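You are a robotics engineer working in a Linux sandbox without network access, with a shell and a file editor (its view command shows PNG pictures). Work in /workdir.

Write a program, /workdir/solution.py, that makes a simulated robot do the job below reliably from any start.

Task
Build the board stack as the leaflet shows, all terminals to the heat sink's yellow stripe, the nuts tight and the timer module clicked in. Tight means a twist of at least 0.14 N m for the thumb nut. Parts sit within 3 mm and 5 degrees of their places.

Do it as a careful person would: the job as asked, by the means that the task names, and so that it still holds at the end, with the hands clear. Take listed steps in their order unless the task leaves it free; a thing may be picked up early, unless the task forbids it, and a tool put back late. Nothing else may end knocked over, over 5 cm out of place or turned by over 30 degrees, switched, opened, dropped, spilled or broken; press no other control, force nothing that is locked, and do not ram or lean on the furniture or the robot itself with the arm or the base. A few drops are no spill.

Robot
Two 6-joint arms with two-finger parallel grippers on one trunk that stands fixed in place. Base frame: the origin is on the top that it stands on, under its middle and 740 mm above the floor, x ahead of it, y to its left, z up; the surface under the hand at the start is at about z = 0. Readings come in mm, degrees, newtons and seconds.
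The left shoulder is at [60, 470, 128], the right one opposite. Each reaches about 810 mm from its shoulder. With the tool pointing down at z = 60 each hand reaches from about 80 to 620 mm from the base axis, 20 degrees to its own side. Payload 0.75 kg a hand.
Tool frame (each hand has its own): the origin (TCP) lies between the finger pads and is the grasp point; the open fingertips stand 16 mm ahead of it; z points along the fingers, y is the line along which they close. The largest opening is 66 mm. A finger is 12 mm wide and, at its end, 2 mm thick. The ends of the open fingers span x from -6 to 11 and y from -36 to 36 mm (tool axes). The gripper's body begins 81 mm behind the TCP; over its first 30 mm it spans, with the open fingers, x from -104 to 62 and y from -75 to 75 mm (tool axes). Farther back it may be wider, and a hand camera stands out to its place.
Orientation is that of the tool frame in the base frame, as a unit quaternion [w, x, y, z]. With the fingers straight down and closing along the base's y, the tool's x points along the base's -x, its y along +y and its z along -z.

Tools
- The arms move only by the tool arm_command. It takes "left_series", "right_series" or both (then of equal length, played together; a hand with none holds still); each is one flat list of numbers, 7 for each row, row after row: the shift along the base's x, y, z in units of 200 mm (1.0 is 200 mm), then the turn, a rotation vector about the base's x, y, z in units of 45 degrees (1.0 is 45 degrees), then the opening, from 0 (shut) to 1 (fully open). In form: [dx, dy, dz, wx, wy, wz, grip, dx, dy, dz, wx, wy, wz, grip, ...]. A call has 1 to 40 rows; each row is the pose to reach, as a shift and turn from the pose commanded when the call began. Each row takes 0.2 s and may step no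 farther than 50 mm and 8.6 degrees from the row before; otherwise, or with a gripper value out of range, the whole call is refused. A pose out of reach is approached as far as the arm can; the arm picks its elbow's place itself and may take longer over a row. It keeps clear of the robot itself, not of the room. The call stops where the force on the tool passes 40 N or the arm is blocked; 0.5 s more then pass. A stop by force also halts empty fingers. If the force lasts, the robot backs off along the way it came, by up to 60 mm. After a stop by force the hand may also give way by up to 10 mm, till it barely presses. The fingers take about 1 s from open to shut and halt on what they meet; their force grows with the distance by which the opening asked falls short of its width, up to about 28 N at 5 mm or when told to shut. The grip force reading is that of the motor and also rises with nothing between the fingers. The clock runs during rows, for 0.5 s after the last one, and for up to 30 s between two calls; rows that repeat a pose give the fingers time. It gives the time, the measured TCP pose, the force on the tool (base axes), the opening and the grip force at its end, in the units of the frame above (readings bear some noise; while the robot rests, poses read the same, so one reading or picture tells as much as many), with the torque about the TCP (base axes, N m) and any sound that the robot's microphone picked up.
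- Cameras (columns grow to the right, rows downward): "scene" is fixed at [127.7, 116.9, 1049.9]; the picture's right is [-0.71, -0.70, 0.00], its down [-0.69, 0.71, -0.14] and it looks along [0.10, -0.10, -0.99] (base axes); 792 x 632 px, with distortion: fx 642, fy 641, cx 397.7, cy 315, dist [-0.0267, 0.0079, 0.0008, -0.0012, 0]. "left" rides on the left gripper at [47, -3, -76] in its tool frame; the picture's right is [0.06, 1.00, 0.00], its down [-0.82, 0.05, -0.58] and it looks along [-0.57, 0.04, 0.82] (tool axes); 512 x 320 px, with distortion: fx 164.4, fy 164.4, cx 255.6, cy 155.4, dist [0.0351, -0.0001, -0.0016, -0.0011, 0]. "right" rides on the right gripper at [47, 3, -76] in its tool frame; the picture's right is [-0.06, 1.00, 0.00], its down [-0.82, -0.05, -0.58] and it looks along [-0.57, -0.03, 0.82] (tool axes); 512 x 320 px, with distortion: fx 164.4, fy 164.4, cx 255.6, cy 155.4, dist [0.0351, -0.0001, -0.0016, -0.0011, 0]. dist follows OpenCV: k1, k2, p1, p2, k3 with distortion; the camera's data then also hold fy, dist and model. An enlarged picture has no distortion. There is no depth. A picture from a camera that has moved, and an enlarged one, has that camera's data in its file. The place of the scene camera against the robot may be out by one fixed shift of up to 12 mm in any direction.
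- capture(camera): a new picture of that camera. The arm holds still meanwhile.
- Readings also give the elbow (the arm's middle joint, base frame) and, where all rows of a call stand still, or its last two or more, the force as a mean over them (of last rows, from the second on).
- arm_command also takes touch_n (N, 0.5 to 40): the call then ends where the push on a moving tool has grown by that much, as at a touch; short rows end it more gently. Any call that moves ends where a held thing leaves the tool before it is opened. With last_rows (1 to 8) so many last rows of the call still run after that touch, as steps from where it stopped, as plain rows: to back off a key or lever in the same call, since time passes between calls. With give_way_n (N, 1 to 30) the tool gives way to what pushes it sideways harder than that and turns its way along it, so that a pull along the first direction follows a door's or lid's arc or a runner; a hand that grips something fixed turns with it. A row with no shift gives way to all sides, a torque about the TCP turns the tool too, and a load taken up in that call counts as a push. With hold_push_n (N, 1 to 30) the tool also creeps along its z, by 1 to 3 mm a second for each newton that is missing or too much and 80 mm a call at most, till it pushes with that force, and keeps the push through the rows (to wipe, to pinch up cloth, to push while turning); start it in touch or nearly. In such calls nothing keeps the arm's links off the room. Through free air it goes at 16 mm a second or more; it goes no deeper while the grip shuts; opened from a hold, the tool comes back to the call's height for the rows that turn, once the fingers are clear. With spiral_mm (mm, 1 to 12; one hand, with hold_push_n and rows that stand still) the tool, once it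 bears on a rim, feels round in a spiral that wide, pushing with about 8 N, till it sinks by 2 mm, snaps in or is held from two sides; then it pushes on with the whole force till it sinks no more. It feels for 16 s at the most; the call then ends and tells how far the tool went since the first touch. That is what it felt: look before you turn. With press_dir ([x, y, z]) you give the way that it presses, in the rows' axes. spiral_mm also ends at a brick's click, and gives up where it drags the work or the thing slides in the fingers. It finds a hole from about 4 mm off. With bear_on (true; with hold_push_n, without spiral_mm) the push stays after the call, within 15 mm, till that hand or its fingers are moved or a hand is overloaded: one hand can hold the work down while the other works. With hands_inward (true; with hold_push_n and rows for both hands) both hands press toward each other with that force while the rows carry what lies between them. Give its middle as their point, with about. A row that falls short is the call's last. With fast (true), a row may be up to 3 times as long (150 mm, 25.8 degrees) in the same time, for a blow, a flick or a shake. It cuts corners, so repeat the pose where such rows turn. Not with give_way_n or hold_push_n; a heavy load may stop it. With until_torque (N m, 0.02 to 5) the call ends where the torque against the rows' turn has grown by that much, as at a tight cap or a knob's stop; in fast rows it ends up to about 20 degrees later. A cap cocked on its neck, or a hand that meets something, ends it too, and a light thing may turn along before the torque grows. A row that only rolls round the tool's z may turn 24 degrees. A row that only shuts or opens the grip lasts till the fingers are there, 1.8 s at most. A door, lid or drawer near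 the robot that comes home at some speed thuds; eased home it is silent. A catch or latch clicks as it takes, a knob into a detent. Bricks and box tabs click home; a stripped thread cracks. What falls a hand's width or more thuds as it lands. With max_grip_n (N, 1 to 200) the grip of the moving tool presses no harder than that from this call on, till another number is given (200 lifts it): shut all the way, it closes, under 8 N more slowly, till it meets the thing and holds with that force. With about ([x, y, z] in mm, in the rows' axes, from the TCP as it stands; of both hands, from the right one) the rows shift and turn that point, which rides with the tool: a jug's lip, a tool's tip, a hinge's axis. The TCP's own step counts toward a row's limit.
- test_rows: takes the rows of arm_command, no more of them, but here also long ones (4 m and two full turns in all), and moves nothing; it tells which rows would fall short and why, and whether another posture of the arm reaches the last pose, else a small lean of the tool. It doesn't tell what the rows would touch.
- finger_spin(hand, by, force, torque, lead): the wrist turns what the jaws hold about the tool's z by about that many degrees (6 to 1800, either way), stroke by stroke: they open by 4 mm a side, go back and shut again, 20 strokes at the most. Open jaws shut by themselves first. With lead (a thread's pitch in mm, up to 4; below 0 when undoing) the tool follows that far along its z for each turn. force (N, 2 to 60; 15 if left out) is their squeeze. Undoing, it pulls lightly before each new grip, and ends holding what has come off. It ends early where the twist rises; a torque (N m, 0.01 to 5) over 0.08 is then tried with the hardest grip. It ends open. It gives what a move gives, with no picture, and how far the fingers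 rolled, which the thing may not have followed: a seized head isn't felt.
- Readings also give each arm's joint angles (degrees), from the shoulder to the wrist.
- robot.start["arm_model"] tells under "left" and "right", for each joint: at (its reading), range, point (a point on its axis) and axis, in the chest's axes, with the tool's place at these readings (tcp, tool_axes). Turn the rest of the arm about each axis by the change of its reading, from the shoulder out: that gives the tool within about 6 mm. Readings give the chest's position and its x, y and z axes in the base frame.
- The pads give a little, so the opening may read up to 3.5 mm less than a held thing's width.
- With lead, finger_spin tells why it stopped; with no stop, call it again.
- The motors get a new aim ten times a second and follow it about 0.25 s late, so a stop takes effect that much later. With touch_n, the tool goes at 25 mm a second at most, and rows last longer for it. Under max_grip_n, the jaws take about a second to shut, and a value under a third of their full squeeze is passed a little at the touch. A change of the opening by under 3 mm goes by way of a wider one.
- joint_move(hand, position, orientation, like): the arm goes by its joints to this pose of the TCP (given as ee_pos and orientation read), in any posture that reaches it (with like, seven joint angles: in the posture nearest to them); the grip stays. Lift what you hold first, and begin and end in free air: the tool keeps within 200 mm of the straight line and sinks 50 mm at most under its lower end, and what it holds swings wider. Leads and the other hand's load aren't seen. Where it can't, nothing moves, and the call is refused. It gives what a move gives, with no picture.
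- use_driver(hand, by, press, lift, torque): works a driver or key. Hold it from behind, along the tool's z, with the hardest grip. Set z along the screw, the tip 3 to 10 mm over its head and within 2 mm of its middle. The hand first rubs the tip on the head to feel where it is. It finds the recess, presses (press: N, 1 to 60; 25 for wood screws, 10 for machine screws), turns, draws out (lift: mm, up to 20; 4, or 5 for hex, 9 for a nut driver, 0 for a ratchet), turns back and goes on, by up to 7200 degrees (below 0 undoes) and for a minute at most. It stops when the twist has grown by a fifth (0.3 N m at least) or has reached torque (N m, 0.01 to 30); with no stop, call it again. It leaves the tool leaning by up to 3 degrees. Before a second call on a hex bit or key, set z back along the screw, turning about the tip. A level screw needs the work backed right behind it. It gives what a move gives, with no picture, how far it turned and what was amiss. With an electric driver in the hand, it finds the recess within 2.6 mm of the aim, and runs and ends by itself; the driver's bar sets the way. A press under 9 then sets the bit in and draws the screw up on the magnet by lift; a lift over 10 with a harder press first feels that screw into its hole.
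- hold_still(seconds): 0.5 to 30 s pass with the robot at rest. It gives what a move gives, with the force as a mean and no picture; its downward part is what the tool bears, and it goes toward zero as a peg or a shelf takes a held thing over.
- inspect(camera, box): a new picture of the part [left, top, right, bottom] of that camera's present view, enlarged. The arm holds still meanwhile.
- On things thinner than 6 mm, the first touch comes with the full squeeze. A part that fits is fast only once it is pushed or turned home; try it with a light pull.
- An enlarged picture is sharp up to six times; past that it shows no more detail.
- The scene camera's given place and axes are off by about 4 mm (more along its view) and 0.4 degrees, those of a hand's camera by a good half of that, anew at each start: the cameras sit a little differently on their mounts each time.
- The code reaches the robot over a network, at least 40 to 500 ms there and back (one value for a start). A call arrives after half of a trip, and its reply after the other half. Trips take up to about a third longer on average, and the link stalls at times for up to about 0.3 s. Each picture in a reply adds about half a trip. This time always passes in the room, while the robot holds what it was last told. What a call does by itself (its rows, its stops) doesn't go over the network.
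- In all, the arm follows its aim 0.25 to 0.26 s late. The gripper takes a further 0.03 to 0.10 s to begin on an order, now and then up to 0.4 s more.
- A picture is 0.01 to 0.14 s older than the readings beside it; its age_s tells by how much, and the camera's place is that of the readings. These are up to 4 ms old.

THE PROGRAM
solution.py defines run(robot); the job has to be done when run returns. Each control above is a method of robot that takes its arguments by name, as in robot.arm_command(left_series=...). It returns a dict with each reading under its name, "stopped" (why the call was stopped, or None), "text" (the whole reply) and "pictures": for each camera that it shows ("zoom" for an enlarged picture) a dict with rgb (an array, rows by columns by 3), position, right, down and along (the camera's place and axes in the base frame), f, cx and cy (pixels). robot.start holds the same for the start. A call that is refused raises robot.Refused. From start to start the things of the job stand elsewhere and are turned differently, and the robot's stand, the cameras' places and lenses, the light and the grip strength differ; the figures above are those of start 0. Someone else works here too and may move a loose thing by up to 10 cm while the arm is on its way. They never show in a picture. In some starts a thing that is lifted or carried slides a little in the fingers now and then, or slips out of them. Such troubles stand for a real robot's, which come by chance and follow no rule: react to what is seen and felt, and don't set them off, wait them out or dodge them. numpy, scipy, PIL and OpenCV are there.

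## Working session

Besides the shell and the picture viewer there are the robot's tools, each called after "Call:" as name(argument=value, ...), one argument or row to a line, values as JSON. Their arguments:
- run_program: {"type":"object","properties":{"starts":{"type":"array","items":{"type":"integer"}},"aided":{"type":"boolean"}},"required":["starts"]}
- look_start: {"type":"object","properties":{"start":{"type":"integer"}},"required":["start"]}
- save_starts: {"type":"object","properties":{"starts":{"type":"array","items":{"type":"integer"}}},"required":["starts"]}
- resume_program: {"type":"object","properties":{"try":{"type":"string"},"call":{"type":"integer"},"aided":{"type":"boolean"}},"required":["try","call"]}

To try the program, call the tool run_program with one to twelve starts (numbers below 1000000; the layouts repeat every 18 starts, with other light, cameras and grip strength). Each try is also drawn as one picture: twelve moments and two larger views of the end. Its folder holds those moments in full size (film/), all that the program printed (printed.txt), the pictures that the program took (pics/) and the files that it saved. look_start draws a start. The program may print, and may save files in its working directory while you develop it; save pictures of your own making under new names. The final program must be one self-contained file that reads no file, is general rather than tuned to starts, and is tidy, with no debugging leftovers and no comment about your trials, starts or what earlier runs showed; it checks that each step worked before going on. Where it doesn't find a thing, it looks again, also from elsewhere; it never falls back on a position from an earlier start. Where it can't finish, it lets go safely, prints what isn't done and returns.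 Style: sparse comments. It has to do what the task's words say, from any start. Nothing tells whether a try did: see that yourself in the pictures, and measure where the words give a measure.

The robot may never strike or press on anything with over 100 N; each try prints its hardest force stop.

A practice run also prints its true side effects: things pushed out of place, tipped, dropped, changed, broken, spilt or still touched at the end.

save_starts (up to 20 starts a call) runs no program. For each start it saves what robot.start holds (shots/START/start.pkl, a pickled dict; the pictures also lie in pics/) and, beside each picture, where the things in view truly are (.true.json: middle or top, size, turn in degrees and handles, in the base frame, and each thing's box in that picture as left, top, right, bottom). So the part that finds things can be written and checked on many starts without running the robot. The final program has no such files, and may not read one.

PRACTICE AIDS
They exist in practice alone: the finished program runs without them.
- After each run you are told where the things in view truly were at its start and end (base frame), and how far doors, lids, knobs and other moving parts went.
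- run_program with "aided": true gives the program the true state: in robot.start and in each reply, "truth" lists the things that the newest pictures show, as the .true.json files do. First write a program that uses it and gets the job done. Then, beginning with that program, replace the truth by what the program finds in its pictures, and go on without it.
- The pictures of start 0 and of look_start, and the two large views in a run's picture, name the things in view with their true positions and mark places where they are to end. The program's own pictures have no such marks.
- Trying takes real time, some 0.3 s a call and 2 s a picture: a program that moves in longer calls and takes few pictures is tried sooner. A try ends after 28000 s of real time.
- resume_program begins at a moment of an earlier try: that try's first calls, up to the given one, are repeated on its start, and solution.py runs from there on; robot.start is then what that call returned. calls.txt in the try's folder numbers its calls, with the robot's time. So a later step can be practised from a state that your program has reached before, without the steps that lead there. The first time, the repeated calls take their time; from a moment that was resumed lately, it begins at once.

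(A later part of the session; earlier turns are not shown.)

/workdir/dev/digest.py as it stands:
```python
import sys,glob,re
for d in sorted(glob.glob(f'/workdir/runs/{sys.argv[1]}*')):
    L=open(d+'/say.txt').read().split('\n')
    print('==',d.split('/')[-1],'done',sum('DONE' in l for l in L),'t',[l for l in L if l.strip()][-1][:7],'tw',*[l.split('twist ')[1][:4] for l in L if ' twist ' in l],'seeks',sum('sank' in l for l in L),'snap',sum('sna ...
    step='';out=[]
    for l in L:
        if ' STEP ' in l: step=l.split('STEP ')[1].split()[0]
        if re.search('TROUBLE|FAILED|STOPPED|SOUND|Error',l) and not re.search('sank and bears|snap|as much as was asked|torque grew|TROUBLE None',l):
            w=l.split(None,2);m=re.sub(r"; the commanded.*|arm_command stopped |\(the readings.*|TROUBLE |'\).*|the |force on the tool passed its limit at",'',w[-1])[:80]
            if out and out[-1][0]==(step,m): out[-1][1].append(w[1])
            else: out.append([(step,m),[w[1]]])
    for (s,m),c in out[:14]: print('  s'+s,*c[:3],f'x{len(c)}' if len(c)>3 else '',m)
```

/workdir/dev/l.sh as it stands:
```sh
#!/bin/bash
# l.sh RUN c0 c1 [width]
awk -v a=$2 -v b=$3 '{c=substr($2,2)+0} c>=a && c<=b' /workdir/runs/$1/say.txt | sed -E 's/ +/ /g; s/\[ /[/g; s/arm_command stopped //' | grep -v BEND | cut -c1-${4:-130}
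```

Call:
run_program(
  starts=[117,100,101,102,103,104,105,107,108,109,110,111],
  aided=true,
)

```text
start 117: the program ran to its end; ended at 448 s after 297 calls; force stops 0; side effects: none; picture: runs/044_start117/film.png
truly, at the start (base frame, mm): stacking board middle [447.0, 313.0, 16.0], turned -100.0 degrees; stacking board middle [124.0, 309.0, 17.0], turned -177.0 degrees; stacking board middle [277.0, 288.0, 23.0], turned 77.0 degrees; spacer middle [385.0, 103.0, 6.0], turned -180.0 degrees; spacer middle [218.0, 17.0, 12.0], turned -160.0 degrees; spacer middle [487.0, -327.0, 12.0], turned -136.0 degrees; spacer middle [469.0, -140.0, 12.0], turned 30.0 degrees; spacer middle [175.0, -227.0, 12.0], turned 30.0 degrees; spacer middle [239.0, -34.0, 12.0], turned -100.0 degrees; spacer middle [477.0, -32.0, 12.0], turned 90.0 degrees; spacer middle [399.0, -135.0, 12.0], turned 161.0 degrees; thumb nut middle [231.0, -388.0, 7.0], turned -118.0 degrees; thumb nut middle [497.0, -95.0, 7.0], turned -135.0 degrees; thumb nut middle [430.0, 5.0, 7.0], turned -150.0 degrees; thumb nut middle [172.0, -181.0, 7.0], turned -13.0 degrees; timer module middle [169.0, 25.0, 14.0], turned 175.0 degrees
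truly, at the end (base frame, mm): stacking board middle [358.0, -11.0, 41.0], turned -90.0 degrees; stacking board middle [358.0, -11.0, 68.0], turned -90.0 degrees; stacking board middle [277.0, 288.0, 23.0], turned 77.0 degrees; spacer middle [380.0, 53.0, 46.0], turned -53.0 degrees; spacer middle [380.0, 53.0, 73.0], turned -8.0 degrees; spacer middle [381.0, -73.0, 46.0], turned -105.0 degrees; spacer middle [469.0, -140.0, 12.0], turned 30.0 degrees; spacer middle [337.0, -73.0, 46.0], turned 17.0 degrees; spacer middle [477.0, -32.0, 12.0], turned 90.0 degrees; spacer middle [336.0, 53.0, 73.0], turned 147.0 degrees; thumb nut middle [231.0, -388.0, 7.0], turned -118.0 degrees; thumb nut middle [497.0, -95.0, 7.0], turned -135.0 degrees; thumb nut middle [430.0, 5.0, 7.0], turned -150.0 degrees; thumb nut middle [172.0, -181.0, 7.0], turned -13.0 degrees; timer module middle [169.0, 25.0, 14.0], turned 175.0 degrees; board rest middle [284.0, 279.0, 7.0], turned -102.0 degrees
FAILED Lost('dev: all recovered') 9

start 100: the program ran to its end; ended at 484 s after 333 calls; force stops 0; side effects: none; picture: runs/044_start100/film.png
truly, at the start (base frame, mm): stacking board middle [397.0, 383.0, 19.0], turned 29.0 degrees; stacking board middle [124.0, 262.0, 17.0], turned -149.0 degrees; stacking board middle [299.0, 289.0, 23.0], turned -73.0 degrees; spacer middle [263.0, -254.0, 12.0], turned -91.0 degrees; spacer middle [263.0, -53.0, 12.0], turned -69.0 degrees; spacer middle [476.0, -313.0, 12.0], turned 74.0 degrees; spacer middle [116.0, -116.0, 12.0], turned 128.0 degrees; spacer middle [379.0, 114.0, 12.0], turned -26.0 degrees; spacer middle [386.0, 170.0, 12.0], turned 59.0 degrees; spacer middle [268.0, -393.0, 12.0],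 turned 149.0 degrees; spacer middle [108.0, -291.0, 12.0], turned -67.0 degrees; thumb nut middle [182.0, -129.0, 7.0], turned 86.0 degrees; thumb nut middle [453.0, -48.0, 7.0], turned -118.0 degrees; thumb nut middle [163.0, -290.0, 7.0], turned -125.0 degrees; thumb nut middle [484.0, -429.0, 7.0], turned -37.0 degrees; timer module middle [157.0, -12.0, 14.0], turned 128.0 degrees
truly, at the end (base frame, mm): stacking board middle [359.0, -10.0, 41.0], turned -90.0 degrees; stacking board middle [359.0, -10.0, 68.0], turned -90.0 degrees; stacking board middle [359.0, -10.0, 94.0], turned -90.0 degrees; spacer middle [381.0, -73.0, 73.0], turned -76.0 degrees; spacer middle [381.0, 54.0, 73.0], turned -52.0 degrees; spacer middle [337.0, 53.0, 73.0], turned 157.0 degrees; spacer middle [337.0, 53.0, 46.0], turned -23.0 degrees; spacer middle [380.0, 54.0, 46.0], turned 17.0 degrees; spacer middle [336.0, -73.0, 46.0], turned 178.0 degrees; spacer middle [337.0, -73.0, 73.0], turned -82.0 degrees; thumb nut middle [182.0, -129.0, 7.0], turned 86.0 degrees; thumb nut middle [453.0, -48.0, 7.0], turned -118.0 degrees; thumb nut middle [163.0, -290.0, 7.0], turned -125.0 degrees; thumb nut middle [484.0, -429.0, 7.0], turned -37.0 degrees; timer module middle [157.0, -12.0, 14.0], turned 128.0 degrees; board rest middle [299.0, 289.0, 7.0], turned -73.0 degrees
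FAILED Lost('dev: all recovered') 6

start 101: the program ran to its end; ended at 633 s after 398 calls; force stops 0; side effects: none; picture: runs/044_start101/film.png
truly, at the start (base frame, mm): stacking board middle [472.0, 370.0, 9.0], turned 165.0 degrees; stacking board middle [183.0, 230.0, 18.0], turned -22.0 degrees; stacking board middle [410.0, 183.0, 9.0], turned 17.0 degrees; spacer middle [460.0, 11.0, 12.0], turned -92.0 degrees; spacer middle [520.0, -298.0, 12.0], turned 71.0 degrees; spacer middle [486.0, -304.0, 12.0], turned -170.0 degrees; spacer middle [188.0, -218.0, 12.0], turned 152.0 degrees; spacer middle [467.0, -87.0, 12.0], turned -160.0 degrees; spacer middle [495.0, -118.0, 12.0], turned -160.0 degrees; spacer middle [163.0, -339.0, 12.0], turned -32.0 degrees; spacer middle [463.0, -232.0, 12.0], turned 133.0 degrees; thumb nut middle [261.0, -225.0, 7.0], turned 14.0 degrees; thumb nut middle [477.0, -24.0, 7.0], turned -164.0 degrees; thumb nut middle [192.0, -284.0, 7.0], turned -34.0 degrees; thumb nut middle [183.0, -149.0, 7.0], turned -90.0 degrees; timer module middle [427.0, -45.0, 14.0], turned -125.0 degrees
truly, at the end (base frame, mm): stacking board middle [359.0, -9.0, 41.0], turned -90.0 degrees; stacking board middle [365.0, -13.0, 103.0], turned -89.0 degrees; stacking board middle [410.0, 183.0, 9.0], turned 17.0 degrees; spacer middle [460.0, 11.0, 12.0], turned -92.0 degrees; spacer middle [520.0, -298.0, 12.0], turned 71.0 degrees; spacer middle [486.0, -304.0, 12.0], turned -170.0 degrees; spacer middle [337.0, 54.0, 46.0], turned -163.0 degrees; spacer middle [467.0, -87.0, 12.0], turned -160.0 degrees; spacer middle [336.0, -73.0, 46.0], turned -141.0 degrees; spacer middle [381.0, -72.0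, 46.0], turned -34.0 degrees; spacer middle [380.0, 53.0, 46.0], turned 137.0 degrees; thumb nut middle [261.0, -225.0, 7.0], turned 14.0 degrees; thumb nut middle [477.0, -24.0, 7.0], turned -164.0 degrees; thumb nut middle [192.0, -284.0, 7.0], turned -34.0 degrees; thumb nut middle [183.0, -149.0, 7.0], turned -90.0 degrees; timer module middle [427.0, -45.0, 14.0], turned -125.0 degrees
FAILED Lost('no green board was found') 11

start 102: the program ran to its end; ended at 536 s after 388 calls; force stops 0; side effects: none; picture: runs/044_start102/film.png
truly, at the start (base frame, mm): stacking board middle [299.0, 345.0, 19.0], turned -106.0 degrees; stacking board middle [6.0, 241.0, 16.0], turned 151.0 degrees; stacking board middle [207.0, 274.0, 23.0], turned -93.0 degrees; spacer middle [382.0, -45.0, 12.0], turned -132.0 degrees; spacer middle [352.0, 137.0, 12.0], turned -53.0 degrees; spacer middle [126.0, 30.0, 12.0], turned -12.0 degrees; spacer middle [146.0, -240.0, 12.0], turned 52.0 degrees; spacer middle [387.0, 30.0, 12.0], turned -103.0 degrees; spacer middle [278.0, -201.0, 18.0], turned -143.0 degrees; spacer middle [324.0, -237.0, 18.0], turned 3.0 degrees; spacer middle [376.0, -182.0, 12.0], turned -132.0 degrees; thumb nut middle [151.0, -171.0, 7.0], turned 40.0 degrees; thumb nut middle [12.0, -148.0, 7.0], turned 146.0 degrees; thumb nut middle [72.0, -299.0, 7.0], turned 177.0 degrees; thumb nut middle [286.0, -439.0, 7.0], turned 57.0 degrees; timer module middle [375.0, -225.0, 14.0], turned -103.0 degrees
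truly, at the end (base frame, mm): stacking board middle [258.0, -10.0, 41.0], turned -90.0 degrees; stacking board middle [258.0, -11.0, 68.0], turned -90.0 degrees; stacking board middle [257.0, -11.0, 94.0], turned -90.0 degrees; spacer middle [279.0, -73.0, 73.0], turned -119.0 degrees; spacer middle [235.0, 53.0, 46.0], turned -64.0 degrees; spacer middle [236.0, 53.0, 73.0], turned 52.0 degrees; spacer middle [280.0, 53.0, 73.0], turned -97.0 degrees; spacer middle [236.0, -74.0, 46.0], turned -128.0 degrees; spacer middle [280.0, -74.0, 46.0], turned 38.0 degrees; spacer middle [236.0, -73.0, 73.0], turned -142.0 degrees; thumb nut middle [151.0, -171.0, 7.0], turned 40.0 degrees; thumb nut middle [12.0, -148.0, 7.0], turned 146.0 degrees; thumb nut middle [72.0, -299.0, 7.0], turned 177.0 degrees; thumb nut middle [286.0, -439.0, 7.0], turned 57.0 degrees; timer module middle [375.0, -225.0, 14.0], turned -103.0 degrees; peg plate middle [260.0, -260.0, 7.0], turned -90.0 degrees
FAILED Lost('dev: all recovered') 6

start 103: the program ran to its end; ended at 505 s after 279 calls; force stops 0; side effects: none; picture: runs/044_start103/film.png
truly, at the start (base frame, mm): stacking board middle [266.0, 337.0, 23.0], turned -4.0 degrees; stacking board middle [48.0, 310.0, 23.0], turned -70.0 degrees; stacking board middle [150.0, 285.0, 23.0], turned -83.0 degrees; spacer middle [227.0, -128.0, 6.0], turned 6.0 degrees; spacer middle [224.0, -300.0, 18.0], turned 75.0 degrees; spacer middle [382.0, -158.0, 12.0], turned 29.0 degrees; spacer middle [282.0, -204.0, 18.0], turned 88.0 degrees; spacer middle [285.0, 148.0, 12.0], turned 168.0 degrees; spacer middle [164.0, -114.0, 12.0], turned 71.0 degrees; spacer middle [371.0, -369.0, 12.0], turned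 -81.0 degrees; spacer middle [394.0, 19.0, 12.0], turned -134.0 degrees; thumb nut middle [74.0, -356.0, 7.0], turned -133.0 degrees; thumb nut middle [139.0, -78.0, 7.0], turned -84.0 degrees; thumb nut middle [59.0, -138.0, 7.0], turned -94.0 degrees; thumb nut middle [353.0, -7.0, 7.0], turned -93.0 degrees; timer module middle [444.0, -367.0, 14.0], turned 11.0 degrees
truly, at the end (base frame, mm): stacking board middle [257.0, -10.0, 41.0], turned -90.0 degrees; stacking board middle [258.0, -10.0, 68.0], turned -90.0 degrees; stacking board middle [150.0, 285.0, 23.0], turned -83.0 degrees; spacer middle [280.0, -74.0, 46.0], turned -157.0 degrees; spacer middle [224.0, -300.0, 18.0], turned 76.0 degrees; spacer middle [235.0, 52.0, 46.0], turned 58.0 degrees; spacer middle [235.0, -74.0, 46.0], turned 97.0 degrees; spacer middle [280.0, 52.0, 46.0], turned 168.0 degrees; spacer middle [164.0, -114.0, 12.0], turned 71.0 degrees; spacer middle [371.0, -369.0, 12.0], turned -81.0 degrees; spacer middle [394.0, 19.0, 12.0], turned -134.0 degrees; thumb nut middle [74.0, -356.0, 7.0], turned -133.0 degrees; thumb nut middle [139.0, -78.0, 7.0], turned -84.0 degrees; thumb nut middle [59.0, -138.0, 7.0], turned -94.0 degrees; thumb nut middle [353.0, -7.0, 7.0], turned -93.0 degrees; timer module middle [444.0, -367.0, 14.0], turned 11.0 degrees
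FAILED Lost('dev: all recovered') 11

start 104: the program ran to its end; ended at 545 s after 324 calls; force stops 0; side effects: none; picture: runs/044_start104/film.png
truly, at the start (base frame, mm): stacking board middle [331.0, 346.0, 21.0], turned -30.0 degrees; stacking board middle [30.0, 287.0, 18.0], turned -32.0 degrees; stacking board middle [195.0, 320.0, 23.0], turned -94.0 degrees; spacer middle [298.0, -74.0, 18.0], turned 72.0 degrees; spacer middle [108.0, -60.0, 12.0], turned 157.0 degrees; spacer middle [80.0, 28.0, 12.0], turned 142.0 degrees; spacer middle [377.0, -85.0, 12.0], turned 146.0 degrees; spacer middle [397.0, -135.0, 12.0], turned -158.0 degrees; spacer middle [138.0, -249.0, 12.0], turned 55.0 degrees; spacer middle [253.0, -126.0, 18.0], turned 62.0 degrees; spacer middle [328.0, -111.0, 18.0], turned 48.0 degrees; thumb nut middle [260.0, 224.0, 7.0], turned -52.0 degrees; thumb nut middle [160.0, -307.0, 7.0], turned 149.0 degrees; thumb nut middle [107.0, -156.0, 7.0], turned 70.0 degrees; thumb nut middle [380.0, 1.0, 7.0], turned -21.0 degrees; timer module middle [164.0, 93.0, 14.0], turned -176.0 degrees
truly, at the end (base frame, mm): stacking board middle [258.0, 90.0, 41.0], turned -90.0 degrees; stacking board middle [259.0, 90.0, 68.0], turned -90.0 degrees; stacking board middle [259.0, 90.0, 94.0], turned -90.0 degrees; spacer middle [281.0, 153.0, 73.0], turned 82.0 degrees; spacer middle [236.0, 153.0, 46.0], turned 172.0 degrees; spacer middle [236.0, 27.0, 73.0], turned 163.0 degrees; spacer middle [280.0, 28.0, 46.0], turned -112.0 degrees; spacer middle [237.0, 153.0, 73.0], turned 81.0 degrees; spacer middle [237.0, 27.0, 46.0], turned 61.0 degrees; thumb nut middle [260.0, 224.0, 7.0], turned -52.0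 degrees; thumb nut middle [160.0, -307.0, 7.0], turned 149.0 degrees; thumb nut middle [107.0, -156.0, 7.0], turned 70.0 degrees; thumb nut middle [380.0, 1.0, 7.0], turned -21.0 degrees; timer module middle [164.0, 93.0, 14.0], turned -176.0 degrees; board rest middle [195.0, 320.0, 7.0], turned -94.0 degrees; magnifying glass middle [548.0, -400.0, 9.0], turned -65.0 degrees
FAILED Lost('dev: all recovered') 6

start 105: the program ran to its end; ended at 605 s after 379 calls; force stops 0; side effects: none; picture: runs/044_start105/film.png
truly, at the start (base frame, mm): stacking board middle [370.0, 250.0, 23.0], turned 62.0 degrees; stacking board middle [93.0, 301.0, 17.0], turned 10.0 degrees; stacking board middle [254.0, 234.0, 19.0], turned -118.0 degrees; spacer middle [422.0, 54.0, 12.0], turned 111.0 degrees; spacer middle [337.0, -90.0, 12.0], turned -135.0 degrees; spacer middle [425.0, -309.0, 12.0], turned 23.0 degrees; spacer middle [218.0, 42.0, 12.0], turned -169.0 degrees; spacer middle [436.0, -139.0, 12.0], turned -149.0 degrees; spacer middle [395.0, 119.0, 12.0], turned 21.0 degrees; spacer middle [428.0, -341.0, 12.0], turned -26.0 degrees; spacer middle [228.0, -56.0, 12.0], turned 149.0 degrees; thumb nut middle [476.0, -302.0, 7.0], turned 151.0 degrees; thumb nut middle [215.0, 93.0, 7.0], turned 161.0 degrees; thumb nut middle [438.0, -184.0, 7.0], turned 169.0 degrees; thumb nut middle [530.0, -183.0, 7.0], turned 41.0 degrees; timer module middle [402.0, -37.0, 14.0], turned 76.0 degrees
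truly, at the end (base frame, mm): stacking board middle [308.0, 41.0, 41.0], turned -90.0 degrees; stacking board middle [302.0, 45.0, 103.0], turned -90.0 degrees; stacking board middle [254.0, 234.0, 19.0], turned -118.0 degrees; spacer middle [422.0, 54.0, 12.0], turned 111.0 degrees; spacer middle [287.0, -22.0, 46.0], turned -134.0 degrees; spacer middle [425.0, -309.0, 12.0], turned 23.0 degrees; spacer middle [330.0, 104.0, 46.0], turned -154.0 degrees; spacer middle [436.0, -139.0, 12.0], turned -149.0 degrees; spacer middle [287.0, 104.0, 46.0], turned 9.0 degrees; spacer middle [428.0, -341.0, 12.0], turned -26.0 degrees; spacer middle [331.0, -23.0, 46.0], turned 148.0 degrees; thumb nut middle [476.0, -302.0, 7.0], turned 151.0 degrees; thumb nut middle [215.0, 93.0, 7.0], turned 161.0 degrees; thumb nut middle [438.0, -184.0, 7.0], turned 169.0 degrees; thumb nut middle [530.0, -183.0, 7.0], turned 41.0 degrees; timer module middle [402.0, -37.0, 14.0], turned 76.0 degrees
FAILED Lost('no green board was found') 11

start 107: the program ran to its end; ended at 618 s after 366 calls; force stops 0; side effects: none; picture: runs/044_start107/film.png
truly, at the start (base frame, mm): stacking board middle [466.0, 304.0, 12.0], turned -157.0 degrees; stacking board middle [192.0, 342.0, 20.0], turned 99.0 degrees; stacking board middle [441.0, 118.0, 9.0], turned -4.0 degrees; spacer middle [257.0, -71.0, 12.0], turned 56.0 degrees; spacer middle [269.0, 75.0, 12.0], turned -7.0 degrees; spacer middle [438.0, -133.0, 12.0], turned -8.0 degrees; spacer middle [161.0, -331.0, 12.0], turned -128.0 degrees; spacer middle [273.0, -126.0, 12.0], turned -23.0 degrees; spacer middle [562.0, -327.0, 12.0], turned 40.0 degrees; spacer middle [210.0, -151.0,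 12.0], turned 82.0 degrees; spacer middle [276.0, -312.0, 6.0], turned 90.0 degrees; thumb nut middle [65.0, -154.0, 7.0], turned 17.0 degrees; thumb nut middle [235.0, -21.0, 7.0], turned 34.0 degrees; thumb nut middle [342.0, -339.0, 13.0], turned -149.0 degrees; thumb nut middle [493.0, -88.0, 7.0], turned -123.0 degrees; timer module middle [146.0, -182.0, 14.0], turned 116.0 degrees
truly, at the end (base frame, mm): stacking board middle [358.0, -11.0, 41.0], turned -90.0 degrees; stacking board middle [358.0, -11.0, 68.0], turned -90.0 degrees; stacking board middle [358.0, -11.0, 94.0], turned -90.0 degrees; spacer middle [336.0, 52.0, 46.0], turned 72.0 degrees; spacer middle [380.0, 52.0, 46.0], turned -36.0 degrees; spacer middle [381.0, -74.0, 73.0], turned 7.0 degrees; spacer middle [336.0, 53.0, 73.0], turned -16.0 degrees; spacer middle [381.0, -73.0, 46.0], turned -22.0 degrees; spacer middle [336.0, -74.0, 73.0], turned 82.0 degrees; spacer middle [337.0, -74.0, 46.0], turned -98.0 degrees; thumb nut middle [65.0, -154.0, 7.0], turned 17.0 degrees; thumb nut middle [235.0, -21.0, 7.0], turned 34.0 degrees; thumb nut middle [342.0, -339.0, 13.0], turned -149.0 degrees; thumb nut middle [493.0, -88.0, 7.0], turned -123.0 degrees; timer module middle [146.0, -182.0, 14.0], turned 116.0 degrees; board rest middle [307.0, 277.0, 7.0], turned -86.0 degrees
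FAILED Lost('dev: all recovered') 6

start 108: the program ran to its end; ended at 479 s after 289 calls; force stops 0; side effects: none; picture: runs/044_start108/film.png
truly, at the start (base frame, mm): stacking board middle [469.0, 210.0, 9.0], turned 67.0 degrees; stacking board middle [200.0, 294.0, 18.0], turned -139.0 degrees; stacking board middle [340.0, 395.0, 23.0], turned -82.0 degrees; spacer middle [476.0, 83.0, 12.0], turned 100.0 degrees; spacer middle [402.0, -106.0, 18.0], turned -164.0 degrees; spacer middle [448.0, -39.0, 12.0], turned 73.0 degrees; spacer middle [412.0, -40.0, 12.0], turned -56.0 degrees; spacer middle [235.0, 135.0, 12.0], turned -120.0 degrees; spacer middle [297.0, -331.0, 12.0], turned 4.0 degrees; spacer middle [480.0, -119.0, 12.0], turned -28.0 degrees; spacer middle [465.0, 37.0, 12.0], turned -177.0 degrees; thumb nut middle [260.0, -68.0, 7.0], turned 131.0 degrees; thumb nut middle [223.0, -265.0, 7.0], turned 155.0 degrees; thumb nut middle [319.0, -278.0, 7.0], turned -76.0 degrees; thumb nut middle [256.0, 87.0, 7.0], turned 101.0 degrees; timer module middle [255.0, 181.0, 14.0], turned 4.0 degrees
truly, at the end (base frame, mm): stacking board middle [357.0, 91.0, 41.0], turned -90.0 degrees; stacking board middle [358.0, 91.0, 68.0], turned -90.0 degrees; stacking board middle [340.0, 395.0, 23.0], turned -82.0 degrees; spacer middle [336.0, 154.0, 46.0], turned 101.0 degrees; spacer middle [336.0, 27.0, 46.0], turned -143.0 degrees; spacer middle [448.0, -39.0, 12.0], turned 73.0 degrees; spacer middle [412.0, -40.0, 12.0], turned -56.0 degrees; spacer middle [379.0, 154.0, 46.0], turned -105.0 degrees; spacer middle [380.0, 27.0, 46.0], turned 20.0 degrees; spacer middle [480.0, -119.0, 12.0], turned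 -28.0 degrees; spacer middle [465.0, 37.0, 12.0], turned -177.0 degrees; thumb nut middle [260.0, -68.0, 7.0], turned 131.0 degrees; thumb nut middle [223.0, -265.0, 7.0], turned 155.0 degrees; thumb nut middle [319.0, -278.0, 7.0], turned -76.0 degrees; thumb nut middle [256.0, 87.0, 7.0], turned 101.0 degrees; timer module middle [255.0, 181.0, 14.0], turned 4.0 degrees
FAILED Lost('dev: all recovered') 11

start 109: the program ran to its end; ended at 501 s after 302 calls; force stops 2, the hardest at 64 N; side effects: none; picture: runs/044_start109/film.png
truly, at the start (base frame, mm): stacking board middle [345.0, 257.0, 21.0], turned -178.0 degrees; stacking board middle [76.0, 220.0, 17.0], turned -79.0 degrees; stacking board middle [205.0, 266.0, 23.0], turned -74.0 degrees; spacer middle [385.0, 94.0, 12.0], turned 170.0 degrees; spacer middle [375.0, -271.0, 12.0], turned -124.0 degrees; spacer middle [300.0, -172.0, 18.0], turned -144.0 degrees; spacer middle [84.0, -272.0, 12.0], turned 125.0 degrees; spacer middle [386.0, -20.0, 12.0], turned -61.0 degrees; spacer middle [348.0, -115.0, 12.0], turned 159.0 degrees; spacer middle [80.0, -20.0, 12.0], turned -71.0 degrees; spacer middle [420.0, -209.0, 12.0], turned -56.0 degrees; thumb nut middle [115.0, -223.0, 7.0], turned 24.0 degrees; thumb nut middle [340.0, -41.0, 7.0], turned -38.0 degrees; thumb nut middle [399.0, -152.0, 7.0], turned 44.0 degrees; thumb nut middle [384.0, -90.0, 7.0], turned 118.0 degrees; timer module middle [141.0, 34.0, 14.0], turned -162.0 degrees
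truly, at the end (base frame, mm): stacking board middle [259.0, 40.0, 41.0], turned -90.0 degrees; stacking board middle [259.0, 40.0, 68.0], turned -89.0 degrees; stacking board middle [205.0, 266.0, 23.0], turned -74.0 degrees; spacer middle [237.0, 104.0, 46.0], turned 154.0 degrees; spacer middle [237.0, -23.0, 46.0], turned -80.0 degrees; spacer middle [281.0, -23.0, 46.0], turned -131.0 degrees; spacer middle [281.0, 104.0, 73.0], turned -134.0 degrees; spacer middle [249.0, 92.0, 67.0], turned -134.0 degrees; spacer middle [348.0, -115.0, 12.0], turned 159.0 degrees; spacer middle [420.0, -209.0, 12.0], turned -56.0 degrees; thumb nut middle [115.0, -223.0, 7.0], turned 24.0 degrees; thumb nut middle [340.0, -41.0, 7.0], turned -38.0 degrees; thumb nut middle [399.0, -152.0, 7.0], turned 44.0 degrees; thumb nut middle [384.0, -90.0, 7.0], turned 118.0 degrees; timer module middle [141.0, 34.0, 14.0], turned -162.0 degrees; peg plate middle [261.0, -210.0, 7.0], turned -90.0 degrees
FAILED Trouble('the fingers did not get round the spacer') 9

start 110: the program ran to its end; ended at 606 s after 353 calls; force stops 0; side effects: none; picture: runs/044_start110/film.png
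truly, at the start (base frame, mm): stacking board middle [140.0, 253.0, 18.0], turned 15.0 degrees; stacking board middle [172.0, 89.0, 9.0], turned -179.0 degrees; stacking board middle [325.0, 349.0, 18.0], turned -37.0 degrees; spacer middle [447.0, -83.0, 12.0], turned 163.0 degrees; spacer middle [216.0, -215.0, 12.0], turned -119.0 degrees; spacer middle [258.0, -234.0, 12.0], turned 130.0 degrees; spacer middle [422.0, -225.0, 18.0], turned 23.0 degrees; spacer middle [242.0, -165.0, 12.0], turned -156.0 degrees; spacer middle [456.0, -379.0, 6.0], turned -11.0 degrees; spacer middle [500.0, -244.0, 6.0], turned 86.0 degrees; spacer middle [446.0, -24.0, 12.0], turned -158.0 degrees; thumb nut middle [444.0, 15.0, 7.0], turned -139.0 degrees; thumb nut middle [344.0, 132.0, 7.0], turned 75.0 degrees; thumb nut middle [308.0, -420.0, 7.0], turned -3.0 degrees; thumb nut middle [270.0, -73.0, 7.0], turned 61.0 degrees; timer module middle [116.0, -220.0, 14.0], turned -11.0 degrees
truly, at the end (base frame, mm): stacking board middle [359.0, -10.0, 41.0], turned -90.0 degrees; stacking board middle [359.0, -10.0, 68.0], turned -90.0 degrees; stacking board middle [358.0, -10.0, 94.0], turned -90.0 degrees; spacer middle [381.0, 54.0, 73.0], turned 177.0 degrees; spacer middle [381.0, -73.0, 46.0], turned 128.0 degrees; spacer middle [336.0, 53.0, 46.0], turned 52.0 degrees; spacer middle [336.0, -72.0, 46.0], turned -170.0 degrees; spacer middle [380.0, 54.0, 46.0], turned -25.0 degrees; spacer middle [336.0, 54.0, 73.0], turned -36.0 degrees; spacer middle [336.0, -72.0, 73.0], turned -177.0 degrees; thumb nut middle [444.0, 15.0, 7.0], turned -139.0 degrees; thumb nut middle [344.0, 132.0, 7.0], turned 75.0 degrees; thumb nut middle [308.0, -420.0, 7.0], turned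 -3.0 degrees; thumb nut middle [270.0, -73.0, 7.0], turned 61.0 degrees; timer module middle [116.0, -220.0, 14.0], turned -11.0 degrees; board rest middle [288.0, 258.0, 7.0], turned -82.0 degrees
FAILED Lost('dev: all recovered') 6

start 111: the program ran to its end; ended at 486 s after 308 calls; force stops 0; side effects: none; picture: runs/044_start111/film.png
truly, at the start (base frame, mm): stacking board middle [242.0, 297.0, 21.0], turned -161.0 degrees; stacking board middle [21.0, 256.0, 18.0], turned 169.0 degrees; stacking board middle [35.0, 126.0, 9.0], turned -9.0 degrees; spacer middle [106.0, 45.0, 12.0], turned -77.0 degrees; spacer middle [272.0, -306.0, 18.0], turned -128.0 degrees; spacer middle [-75.0, -162.0, 12.0], turned -9.0 degrees; spacer middle [330.0, -408.0, 12.0], turned 95.0 degrees; spacer middle [472.0, -217.0, 12.0], turned -177.0 degrees; spacer middle [319.0, -47.0, 12.0], turned -15.0 degrees; spacer middle [420.0, -284.0, 12.0], turned 180.0 degrees; spacer middle [371.0, -324.0, 12.0], turned -176.0 degrees; thumb nut middle [17.0, -201.0, 7.0], turned -57.0 degrees; thumb nut middle [345.0, -164.0, 7.0], turned -106.0 degrees; thumb nut middle [234.0, -153.0, 7.0], turned 92.0 degrees; thumb nut middle [131.0, -128.0, 7.0], turned -123.0 degrees; timer module middle [313.0, 16.0, 14.0], turned 121.0 degrees
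truly, at the end (base frame, mm): stacking board middle [209.0, -10.0, 41.0], turned -90.0 degrees; stacking board middle [208.0, -9.0, 68.0], turned -90.0 degrees; stacking board middle [35.0, 126.0, 9.0], turned -9.0 degrees; spacer middle [204.0, 37.0, 73.0], turned -81.0 degrees; spacer middle [231.0, 54.0, 73.0], turned -52.0 degrees; spacer middle [186.0, -73.0, 46.0], turned 154.0 degrees; spacer middle [472.0, -217.0, 12.0], turned -177.0 degrees; spacer middle [186.0, 54.0, 73.0], turned 7.0 degrees; spacer middle [186.0, 54.0, 46.0], turned -139.0 degrees; spacer middle [230.0, -72.0, 46.0], turned -140.0 degrees; thumb nut middle [17.0, -201.0, 7.0], turned -57.0 degrees; thumb nut middle [345.0, -164.0, 7.0], turned -106.0 degrees; thumb nut middle [234.0, -153.0, 7.0], turned 92.0 degrees; thumb nut middle [131.0, -128.0, 7.0], turned -123.0 degrees; timer module middle [313.0, 16.0, 14.0], turned 121.0 degrees; peg plate middle [203.0, -287.0, 7.0], turned -100.0 degrees
FAILED Lost('dev: all recovered') 9
```

```bash
cd /workdir; python3 dev/digest.py 044 | grep -v "was not where\|all recovered\|SOUND" | cut -c1-130; for r in 101 105; do c=$(grep SABOT runs/044_start$r/say.txt | tail -1 | awk '{print substr($2,2)}'); dev/l.sh 044_start$r $c $((c+26)) 170 | grep -v "move\|glide\|grip"; done
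```

```text
== 044_start100 done 11 t  484.4  tw seeks 0 snap 0
  s10 c278 c300  Slip('blue board has fallen
== 044_start101 done 5 t  632.8  tw seeks 1 snap 0
  s0 c42  Slip('tan board has fallen
  s5 c196  Slip('green board has fallen
  s5 c396  FAILED Lost('no green board was found
== 044_start102 done 11 t  535.7  tw seeks 1 snap 0
  s3 c111  Slip('spacer has fallen
  s3 c113  STOPPED in row 1 (right hand): held thing left tool
  s5 c196  STOPPED in row 5 (left hand): held thing left tool
  s5 c196  Slip('green board has fallen
  s10 c337 c357  Slip('blue board has fallen
== 044_start103 done 6 t  504.6  tw seeks 0 snap 0
  s0 c44  Slip('tan board has fallen
  s5 c209 c229  Slip('green board has fallen
== 044_start104 done 11 t  545.1  tw seeks 0 snap 0
  s7 c205  Slip('spacer has fallen
  s10 c293  Slip('blue board has fallen
== 044_start105 done 5 t  604.6  tw seeks 2 snap 0
  s0 c42  Slip('tan board has fallen
  s5 c199  Slip('green board has fallen
  s5 c377  FAILED Lost('no green board was found
== 044_start107 done 11 t  618.0  tw seeks 1 snap 0
  s10 c278  STOPPED in row 9 (left hand): held thing left tool
  s10 c278 c304 c331  Slip('blue board has fallen
== 044_start108 done 6 t  478.7  tw seeks 0 snap 0
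  s0 c36  Mistake('tan board has moved
  s0 c47  Slip('tan board has fallen
  s5 c184 c221  Slip('green board has fallen
  s5 c258  STOPPED in row 8 (left hand): held thing left tool
  s5 c258  Slip('green board has fallen
== 044_start109 done 7 t  500.7  tw seeks 1 snap 0
  s7 c218  Slip('spacer has fallen
  s7 c236  Trouble('fingers did not get round spacer
  s7 c238  STOPPED in row 1 (left hand):  47 N 
  s7 c257  Trouble('fingers did not get round spacer
  s7 c273  Trouble('arm was stopped on its way
  s7 c275  STOPPED in row 1 (left hand):  64 N 
  s7 c297  FAILED Trouble('fingers did not get round spacer
== 044_start110 done 11 t  606.3  tw seeks 4 snap 0
  s10 c283 c303  Slip('blue board has fallen
== 044_start111 done 8 t  486.4  tw seeks 1 snap 0
  s2 c92  Slip('spacer has fallen
  s5 c179  Slip('green board has fallen
  s7 c263  Slip('spacer has fallen
== 044_start117 done 8 t  448.3  tw seeks 0 snap 0
  s2 c96  Slip('spacer has fallen
  s5 c183  Slip('green board has fallen
  s7 c266  Slip('spacer has fallen
 309.9 c194 SABOTAGE green board [6.47 -2.28 0. ]
 312.6 c196 TROUBLE Slip('the green board has fallen') 
 318.0 c200 SCENE
 318.0 c200 saw blu[396. 168.] gre[460. 52.] thu[470. -36.] thu[254. -235.] thu[179. -158.] thu[188. -292.] spa[463. -93.]
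 318.0 c201 saw blu[404. 180.]
 318.0 c202 saw thu[255. -236.]
 318.0 c202 newcomers green board [1075. 1298.] [1321. -193.] [849. -252.] [443. 34.] [486. -440.]
 324.6 c205 saw thu[471. -33.] spa[454. 0.]
 324.6 c205 fit_part green board NONE [431.2 25.3 10.2] yaw 0.0 tilt 0.0 TRUTH spacer [460.0, 11.0, 12.0] yaw -92.0 tilt 0
 328.6 c207 saw tim[420. -61.] thu[471. -33.] spa[461. -100.] spa[454. -0.]
 331.3 c209 saw tim[423. -56.] thu[472. -32.] spa[454. 1.]
 331.3 c209 fit_part green board NONE [431.2 25.3 10.2] yaw 0.0 tilt 0.0 TRUTH spacer [460.0, 11.0, 12.0] yaw -92.0 tilt 0
 335.4 c211 saw gre[324. -120.] tim[422. -59.] thu[472. -34.] spa[454. -1.]
 343.2 c215 saw
 343.2 c215 fit_part green board NONE [481. -440.2 4.2] yaw 0.0 tilt 0.0 TRUTH spacer [486.0, -304.0, 12.0] yaw -170.0 tilt 0
 347.4 c217 saw
 349.8 c219 saw
 349.8 c219 fit_part green board NONE [481. -440.2 4.2] yaw 0.0 tilt 0.0 TRUTH spacer [486.0, -304.0, 12.0] yaw -170.0 tilt 0
 328.6 c197 SABOTAGE green board [-7.31 6.27 0. ]
 331.5 c199 TROUBLE Slip('the green board has fallen') 
 337.0 c203 SCENE
 337.0 c203 saw gre[348. 264.] blu[244. 212.] tim[390. -61.] thu[203. 66.] thu[517. -204.] thu[425. -206.] thu[464. -322.] spa[408. 30.] spa[204. 69.] spa[422. -162.] spa
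 337.0 c204 saw blu[236. 212.]
 337.0 c205 saw thu[521. -205.] spa[416. -366.]
 337.0 c205 newcomers green board [929. 8303.] [1073. 8042.] [1256. 7781.] [1420. 7535.] [-265. 5214.] [2076. 5728.] [2321. 3539.] [2398. 3411.] [2589. 3279.] [-115. 3263
 343.4 c208 saw blu[244. 208.] spa[240. 47.]
 343.4 c208 fit_part green board NONE [334.3 173.6 4.2] yaw 0.0 tilt 0.0 TRUTH spacer [330.0, 104.0, 46.0] yaw -154.0 tilt 0
 347.6 c210 saw blu[244. 208.] thu[202. 69.] spa[239. 45.]
 351.2 c212 saw blu[240. 212.]
 351.2 c212 fit_part green board NONE [334.3 173.6 4.2] yaw 0.0 tilt 0.0 TRUTH spacer [330.0, 104.0, 46.0] yaw -154.0 tilt 0
 355.5 c214 saw blu[244. 212.] spa[411. 30.]
 371.9 c222 SCENE
 371.9 c222 saw gre[348. 264.] blu[244. 212.] tim[390. -61.] thu[203. 66.] thu[517. -204.] thu[425. -206.] thu[464. -322.] spa[409. 30.] spa[206. 71.] spa[422. -162.] spa
 371.9 c222 plan green board [348. 264. 9.] left 0.54 leans 0 0 [295. 14. 80.]
```

```bash
cd /workdir && dev/l.sh 044_start109 224 240 150 | grep -v " saw"; echo; dev/l.sh 044_start109 266 277 150 | grep -v " saw"; echo; dev/l.sh 044_start111 263 290 150 | grep -v "move\|glide\|grip"; grep -h "plan.*board" runs/044_*/say.txt | grep -i "stop\|via" | head; python3 dev/show.py 0.7 3 044_start109 229 271 044_start111 267 044_start101 200 2>&1 | tail -1; sed -n '/    def play/,/    def arrive/p' src/45_arm.py | head -90
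```

```text
 339.9 c224 grip 66.00 -> 66.20 0.10
 339.9 c224 move left [265. 53. 164.] [-1.63 -2.12 -0.63 -0.15 -0.28 -0.13]
 339.9 c225 fit_part spacer 0.94 49 [254. 82. 66.4] yaw -43.0 tilt 90.1 TRUTH spacer [248.0, 93.0, 67.0] yaw -134.0 tilt 90
 339.9 c225 examined [254. 82. 66.4] yaw -43.0 tilt 90.1 TRUTH spacer [248.0, 93.0, 67.0] yaw -134.0 tilt 90
 339.9 c225 plan spacer [254. 82. 66.] left 31.83 leans 45 45 [251. 95. 81.]
 344.9 c226 move left [233. 103. 130.] [-0.29 0.75 -1.33 0.12 0.16 0.26]
 344.9 c227 examined [253.8 82.3 66.5] yaw -44.4 tilt 90.1 0.92/49 TRUTH spacer [248.0, 93.0, 67.0] yaw -134.0 tilt 90
 344.9 c227 plan spacer [254. 82. 67.] left 30.43 leans 45 45 [251. 95. 81.]
 347.8 c228 grip 28.00 -> 27.90 0.00
 349.1 c229 move left [248. 88. 107.] [-0.93 1.4 -2.36 0.38 0.28 0.35]
 351.8 c230 settle [0.4 1.1 -2.4 0.3 0.3 0.2] elbow 119
 351.8 c231 examined [253.6 83. 65.9] yaw -43.7 tilt 90.1 0.94/47 TRUTH spacer [248.0, 93.0, 67.0] yaw -134.0 tilt 90
 353.5 c232 glide [0.2 -1.1 7.4 -1.2 -0.4 -0.4] F [-5.3, 8.4, 14.4] gap 27.00
 363.4 c236 settle [0.8 1.2 4.7 -0.5 -0.1 0.2] elbow 121
 363.4 c236 TROUBLE Trouble('the fingers did not get round the spacer') 
 366.0 c238 STOPPED in row 1 (left hand): the force on the tool passed its limit at 47 N (the readings are from after the stop); the commanded pose is
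 366.0 c238 grip 38.80 -> 30.90 0.10
 367.4 c239 glide [0.9 0.9 -2. 0.4 0.2 0.3] F [0.2, 0.8, -3.6] gap 38.70
 367.4 c239 plan spacer [254. 83. 66.] left 36.37 leans 45 45 [247. 94. 85.]

 433.5 c267 grip 66.00 -> 65.80 0.10
 433.5 c267 move left [243. 92. 134.] [-0.68 3.4 -14.23 -1.14 -0.8 -0.9 ]
 433.5 c268 examined [254.1 81.7 66.5] yaw -44.4 tilt 90.1 0.95/56 TRUTH spacer [249.0, 92.0, 67.0] yaw -134.0 tilt 90
 433.5 c268 plan spacer [254. 82. 67.] left 46.96 leans 45 45 [251. 95. 81.]
 436.3 c269 grip 28.00 -> 28.00 0.10
 437.9 c270 move left [248. 88. 107.] [-2.94 2.72 -13.91 -1.01 -1.1 -0.93]
 440.8 c271 settle [-1.9 3.1 -12. -1.5 -1.2 -1. ] elbow 122
 440.8 c272 examined [254.1 81.7 66.1] yaw -44.7 tilt 90.1 0.92/47 TRUTH spacer [249.0, 92.0, 67.0] yaw -134.0 tilt 90
 442.3 c273 glide [-0.8 2.2 3.6 -0.2 -0.3 -0.1] F [-11.9, 26.4, 15.7] gap 26.50
 442.3 c273 TROUBLE Trouble('the arm was stopped on its way') 
 444.8 c275 STOPPED in row 1 (left hand): the force on the tool passed its limit at 64 N (the readings are from after the stop); the commanded pose is
 444.8 c275 grip 38.60 -> 27.50 0.00
 446.2 c276 glide [-0.9 1.2 0.9 0.2 0. -0.1] F [0.6, -1.2, -4.8] gap 39.20
 448.5 c277 move left [304. 418. 210.] [0.7 -2.15 -2.08 0.19 -0.17 -0.07]

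 421.0 c263 TROUBLE Slip('the spacer has fallen') 
 426.4 c267 SCENE
 426.4 c267 saw tim[314. 6.] thu[233. -164.] thu[131. -139.] thu[17. -211.] spa[258. 106.]
 426.4 c267 newcomers spacer [1019. 119.] [972. 108.] [1122. -24.] [1006. -96.] [832. 27.] [788. 12.] [543. 19.] [271. 123.] [751. -293.]
 431.5 c270 saw
 431.5 c270 fit_part spacer NONE [257.9 106.2 14. ] yaw 0.0 tilt 0.0 TRUTH spacer [230.0, 54.0, 46.0] yaw -62.0 tilt 0
 434.8 c272 saw
 436.3 c274 saw
 436.3 c274 fit_part spacer NONE [257.9 106.2 14. ] yaw 0.0 tilt 0.0 TRUTH spacer [230.0, 54.0, 46.0] yaw -62.0 tilt 0
 439.5 c276 saw
 452.6 c284 plan spacer [319. -60. 14.] right 0.87 leans 10 10 [185. 42. 88.]
 454.9 c286 saw spa[318. -59.]
 454.9 c286 fit_part spacer 0.95 77 [318.2 -58.4 12.2] yaw 0.0 tilt 0.3 TRUTH spacer [319.0, -47.0, 12.0] yaw -15.0 tilt 0
 454.9 c286 examined [318.2 -58.4 12.2] yaw 0.0 tilt 0.3 0.26/18 0.22/16 0.32/23 TRUTH spacer [319.0, -47.0, 12.0] yaw -15.0 tilt 0
 454.9 c286 plan spacer [318. -58. 12.] right 1.00 leans 10 10 [185. 42. 88.]
 461.2 c289 settle [0.6 0.9 -0.7 -0. 0.1 -0. ] elbow 76
 461.2 c290 saw spa[318. -58.]
 461.2 c290 examined [317.7 -58.8 11.8] yaw 0.1 tilt 0.2 0.98/79 TRUTH spacer [319.0, -47.0, 12.0] yaw -15.0 tilt 0
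  74.0 c50   plan tan board [345. -22.  52.] right 25.30 stopover leans 24 30 [174. -37.  53.]
  79.7 c52   plan tan board [345. -22.  52.] right 25.28 stopover leans 23 30 [174. -37.  53.]
  81.4 c52   plan tan board [263.  -5.  50.] right 27.44 stopover leans 41 38 [ 344. -465.   54.]
  88.1 c54   plan tan board [263.  -5.  52.] right 27.44 stopover leans 41 38 [ 344. -465.   54.]
 429.6 c238   plan green board [248.  -8.  73.] left 25.33 stopover leans 27 30 [384. 307.  53.]
 440.0 c242   plan green board [248.  -8.  73.] left 25.31 stopover leans 26 30 [384. 307.  53.]
  81.2 c51   plan tan board [291.  22.  52.] left 25.38 stopover leans 28 30 [126.   5.  53.]
  86.3 c53   plan tan board [291.  22.  52.] left 25.36 stopover leans 26 30 [126.   5.  53.]
 315.7 c193   plan green board [344.  76.  73.] left 25.33 stopover leans 27 30 [141.  25.  53.]
 321.1 c195   plan green board [344.  76.  75.] left 25.34 stopover leans 27 30 [142.   5.  53.]
    def play(self, qs, opening=None, **options):
        """Sends the joint angles as rows; tells why the call stopped, if it did."""
        openings = np.broadcast_to(self.opening if opening is None else opening, len(qs))
        rows, last = [], np.zeros(6)
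        for q, gap in zip(qs, openings):
            x = offset(self.command(q), self.sent)
            if norm(x[3:] - last[3:]) > np.pi:
                x[3:] -= 2 * np.pi * unit(x[3:])
            parts = max(norm(x[:3] - last[:3]) / 49, norm(x[3:] - last[3:]) / 0.148) / (3 if options.get("fast") else 1)
            rows += [np.r_[row, gap] for row in np.linspace(last, x, int(parts) + 2)[1:]]
            last = x
        if len(rows) > 40:
            raise Trouble("the arm is too far from where it should be")
        return self.send(rows, **options)

    def send(self, rows, **options):
        series = np.array(rows) / [*[200] * 3, *[np.pi / 4] * 3, FULL_OPENING]
        self.note(self.robot.arm_command(**{self.hand + "_series": series.ravel().tolist()}, **options))
        self.opening = rows[-1][6]
        self.sent = nudged(self.sent, rows[-1][:6])
        stopped = self.reply["stopped"] or next((key for key in self.reply if "out of reach" in key), None)
        if stopped or "hold_push_n" in options:
            self.sent, self.unsure = self.command(self.q), 1.5
        if self.held and (self.gap < self.held.width - 6 or "left the tool" in str(stopped)):
            part, self.held = self.held, None
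            raise Slip(part.kind)
        return stopped

    def keep_free(self, stopped):
        """Checks that a move through free air met nothing."""
        if stopped or norm(self.reply[self.hand + "_ft_force"]) > 24:
            raise Trouble("the arm was stopped on its way")

    def anchor(self, expected):
        """Corrects the pose believed to be commanded, as the joints rest off the expected angles."""
        trust = 1 if np.abs(self.q - expected).max() > np.radians(2.5) else self.unsure / (1 + self.unsure)
        self.sent = self.chain.tool(self.chain.angles(self.sent) + trust * (self.q - expected))
        self.unsure = trust + 0.015

    def arrive(self, goal):
```

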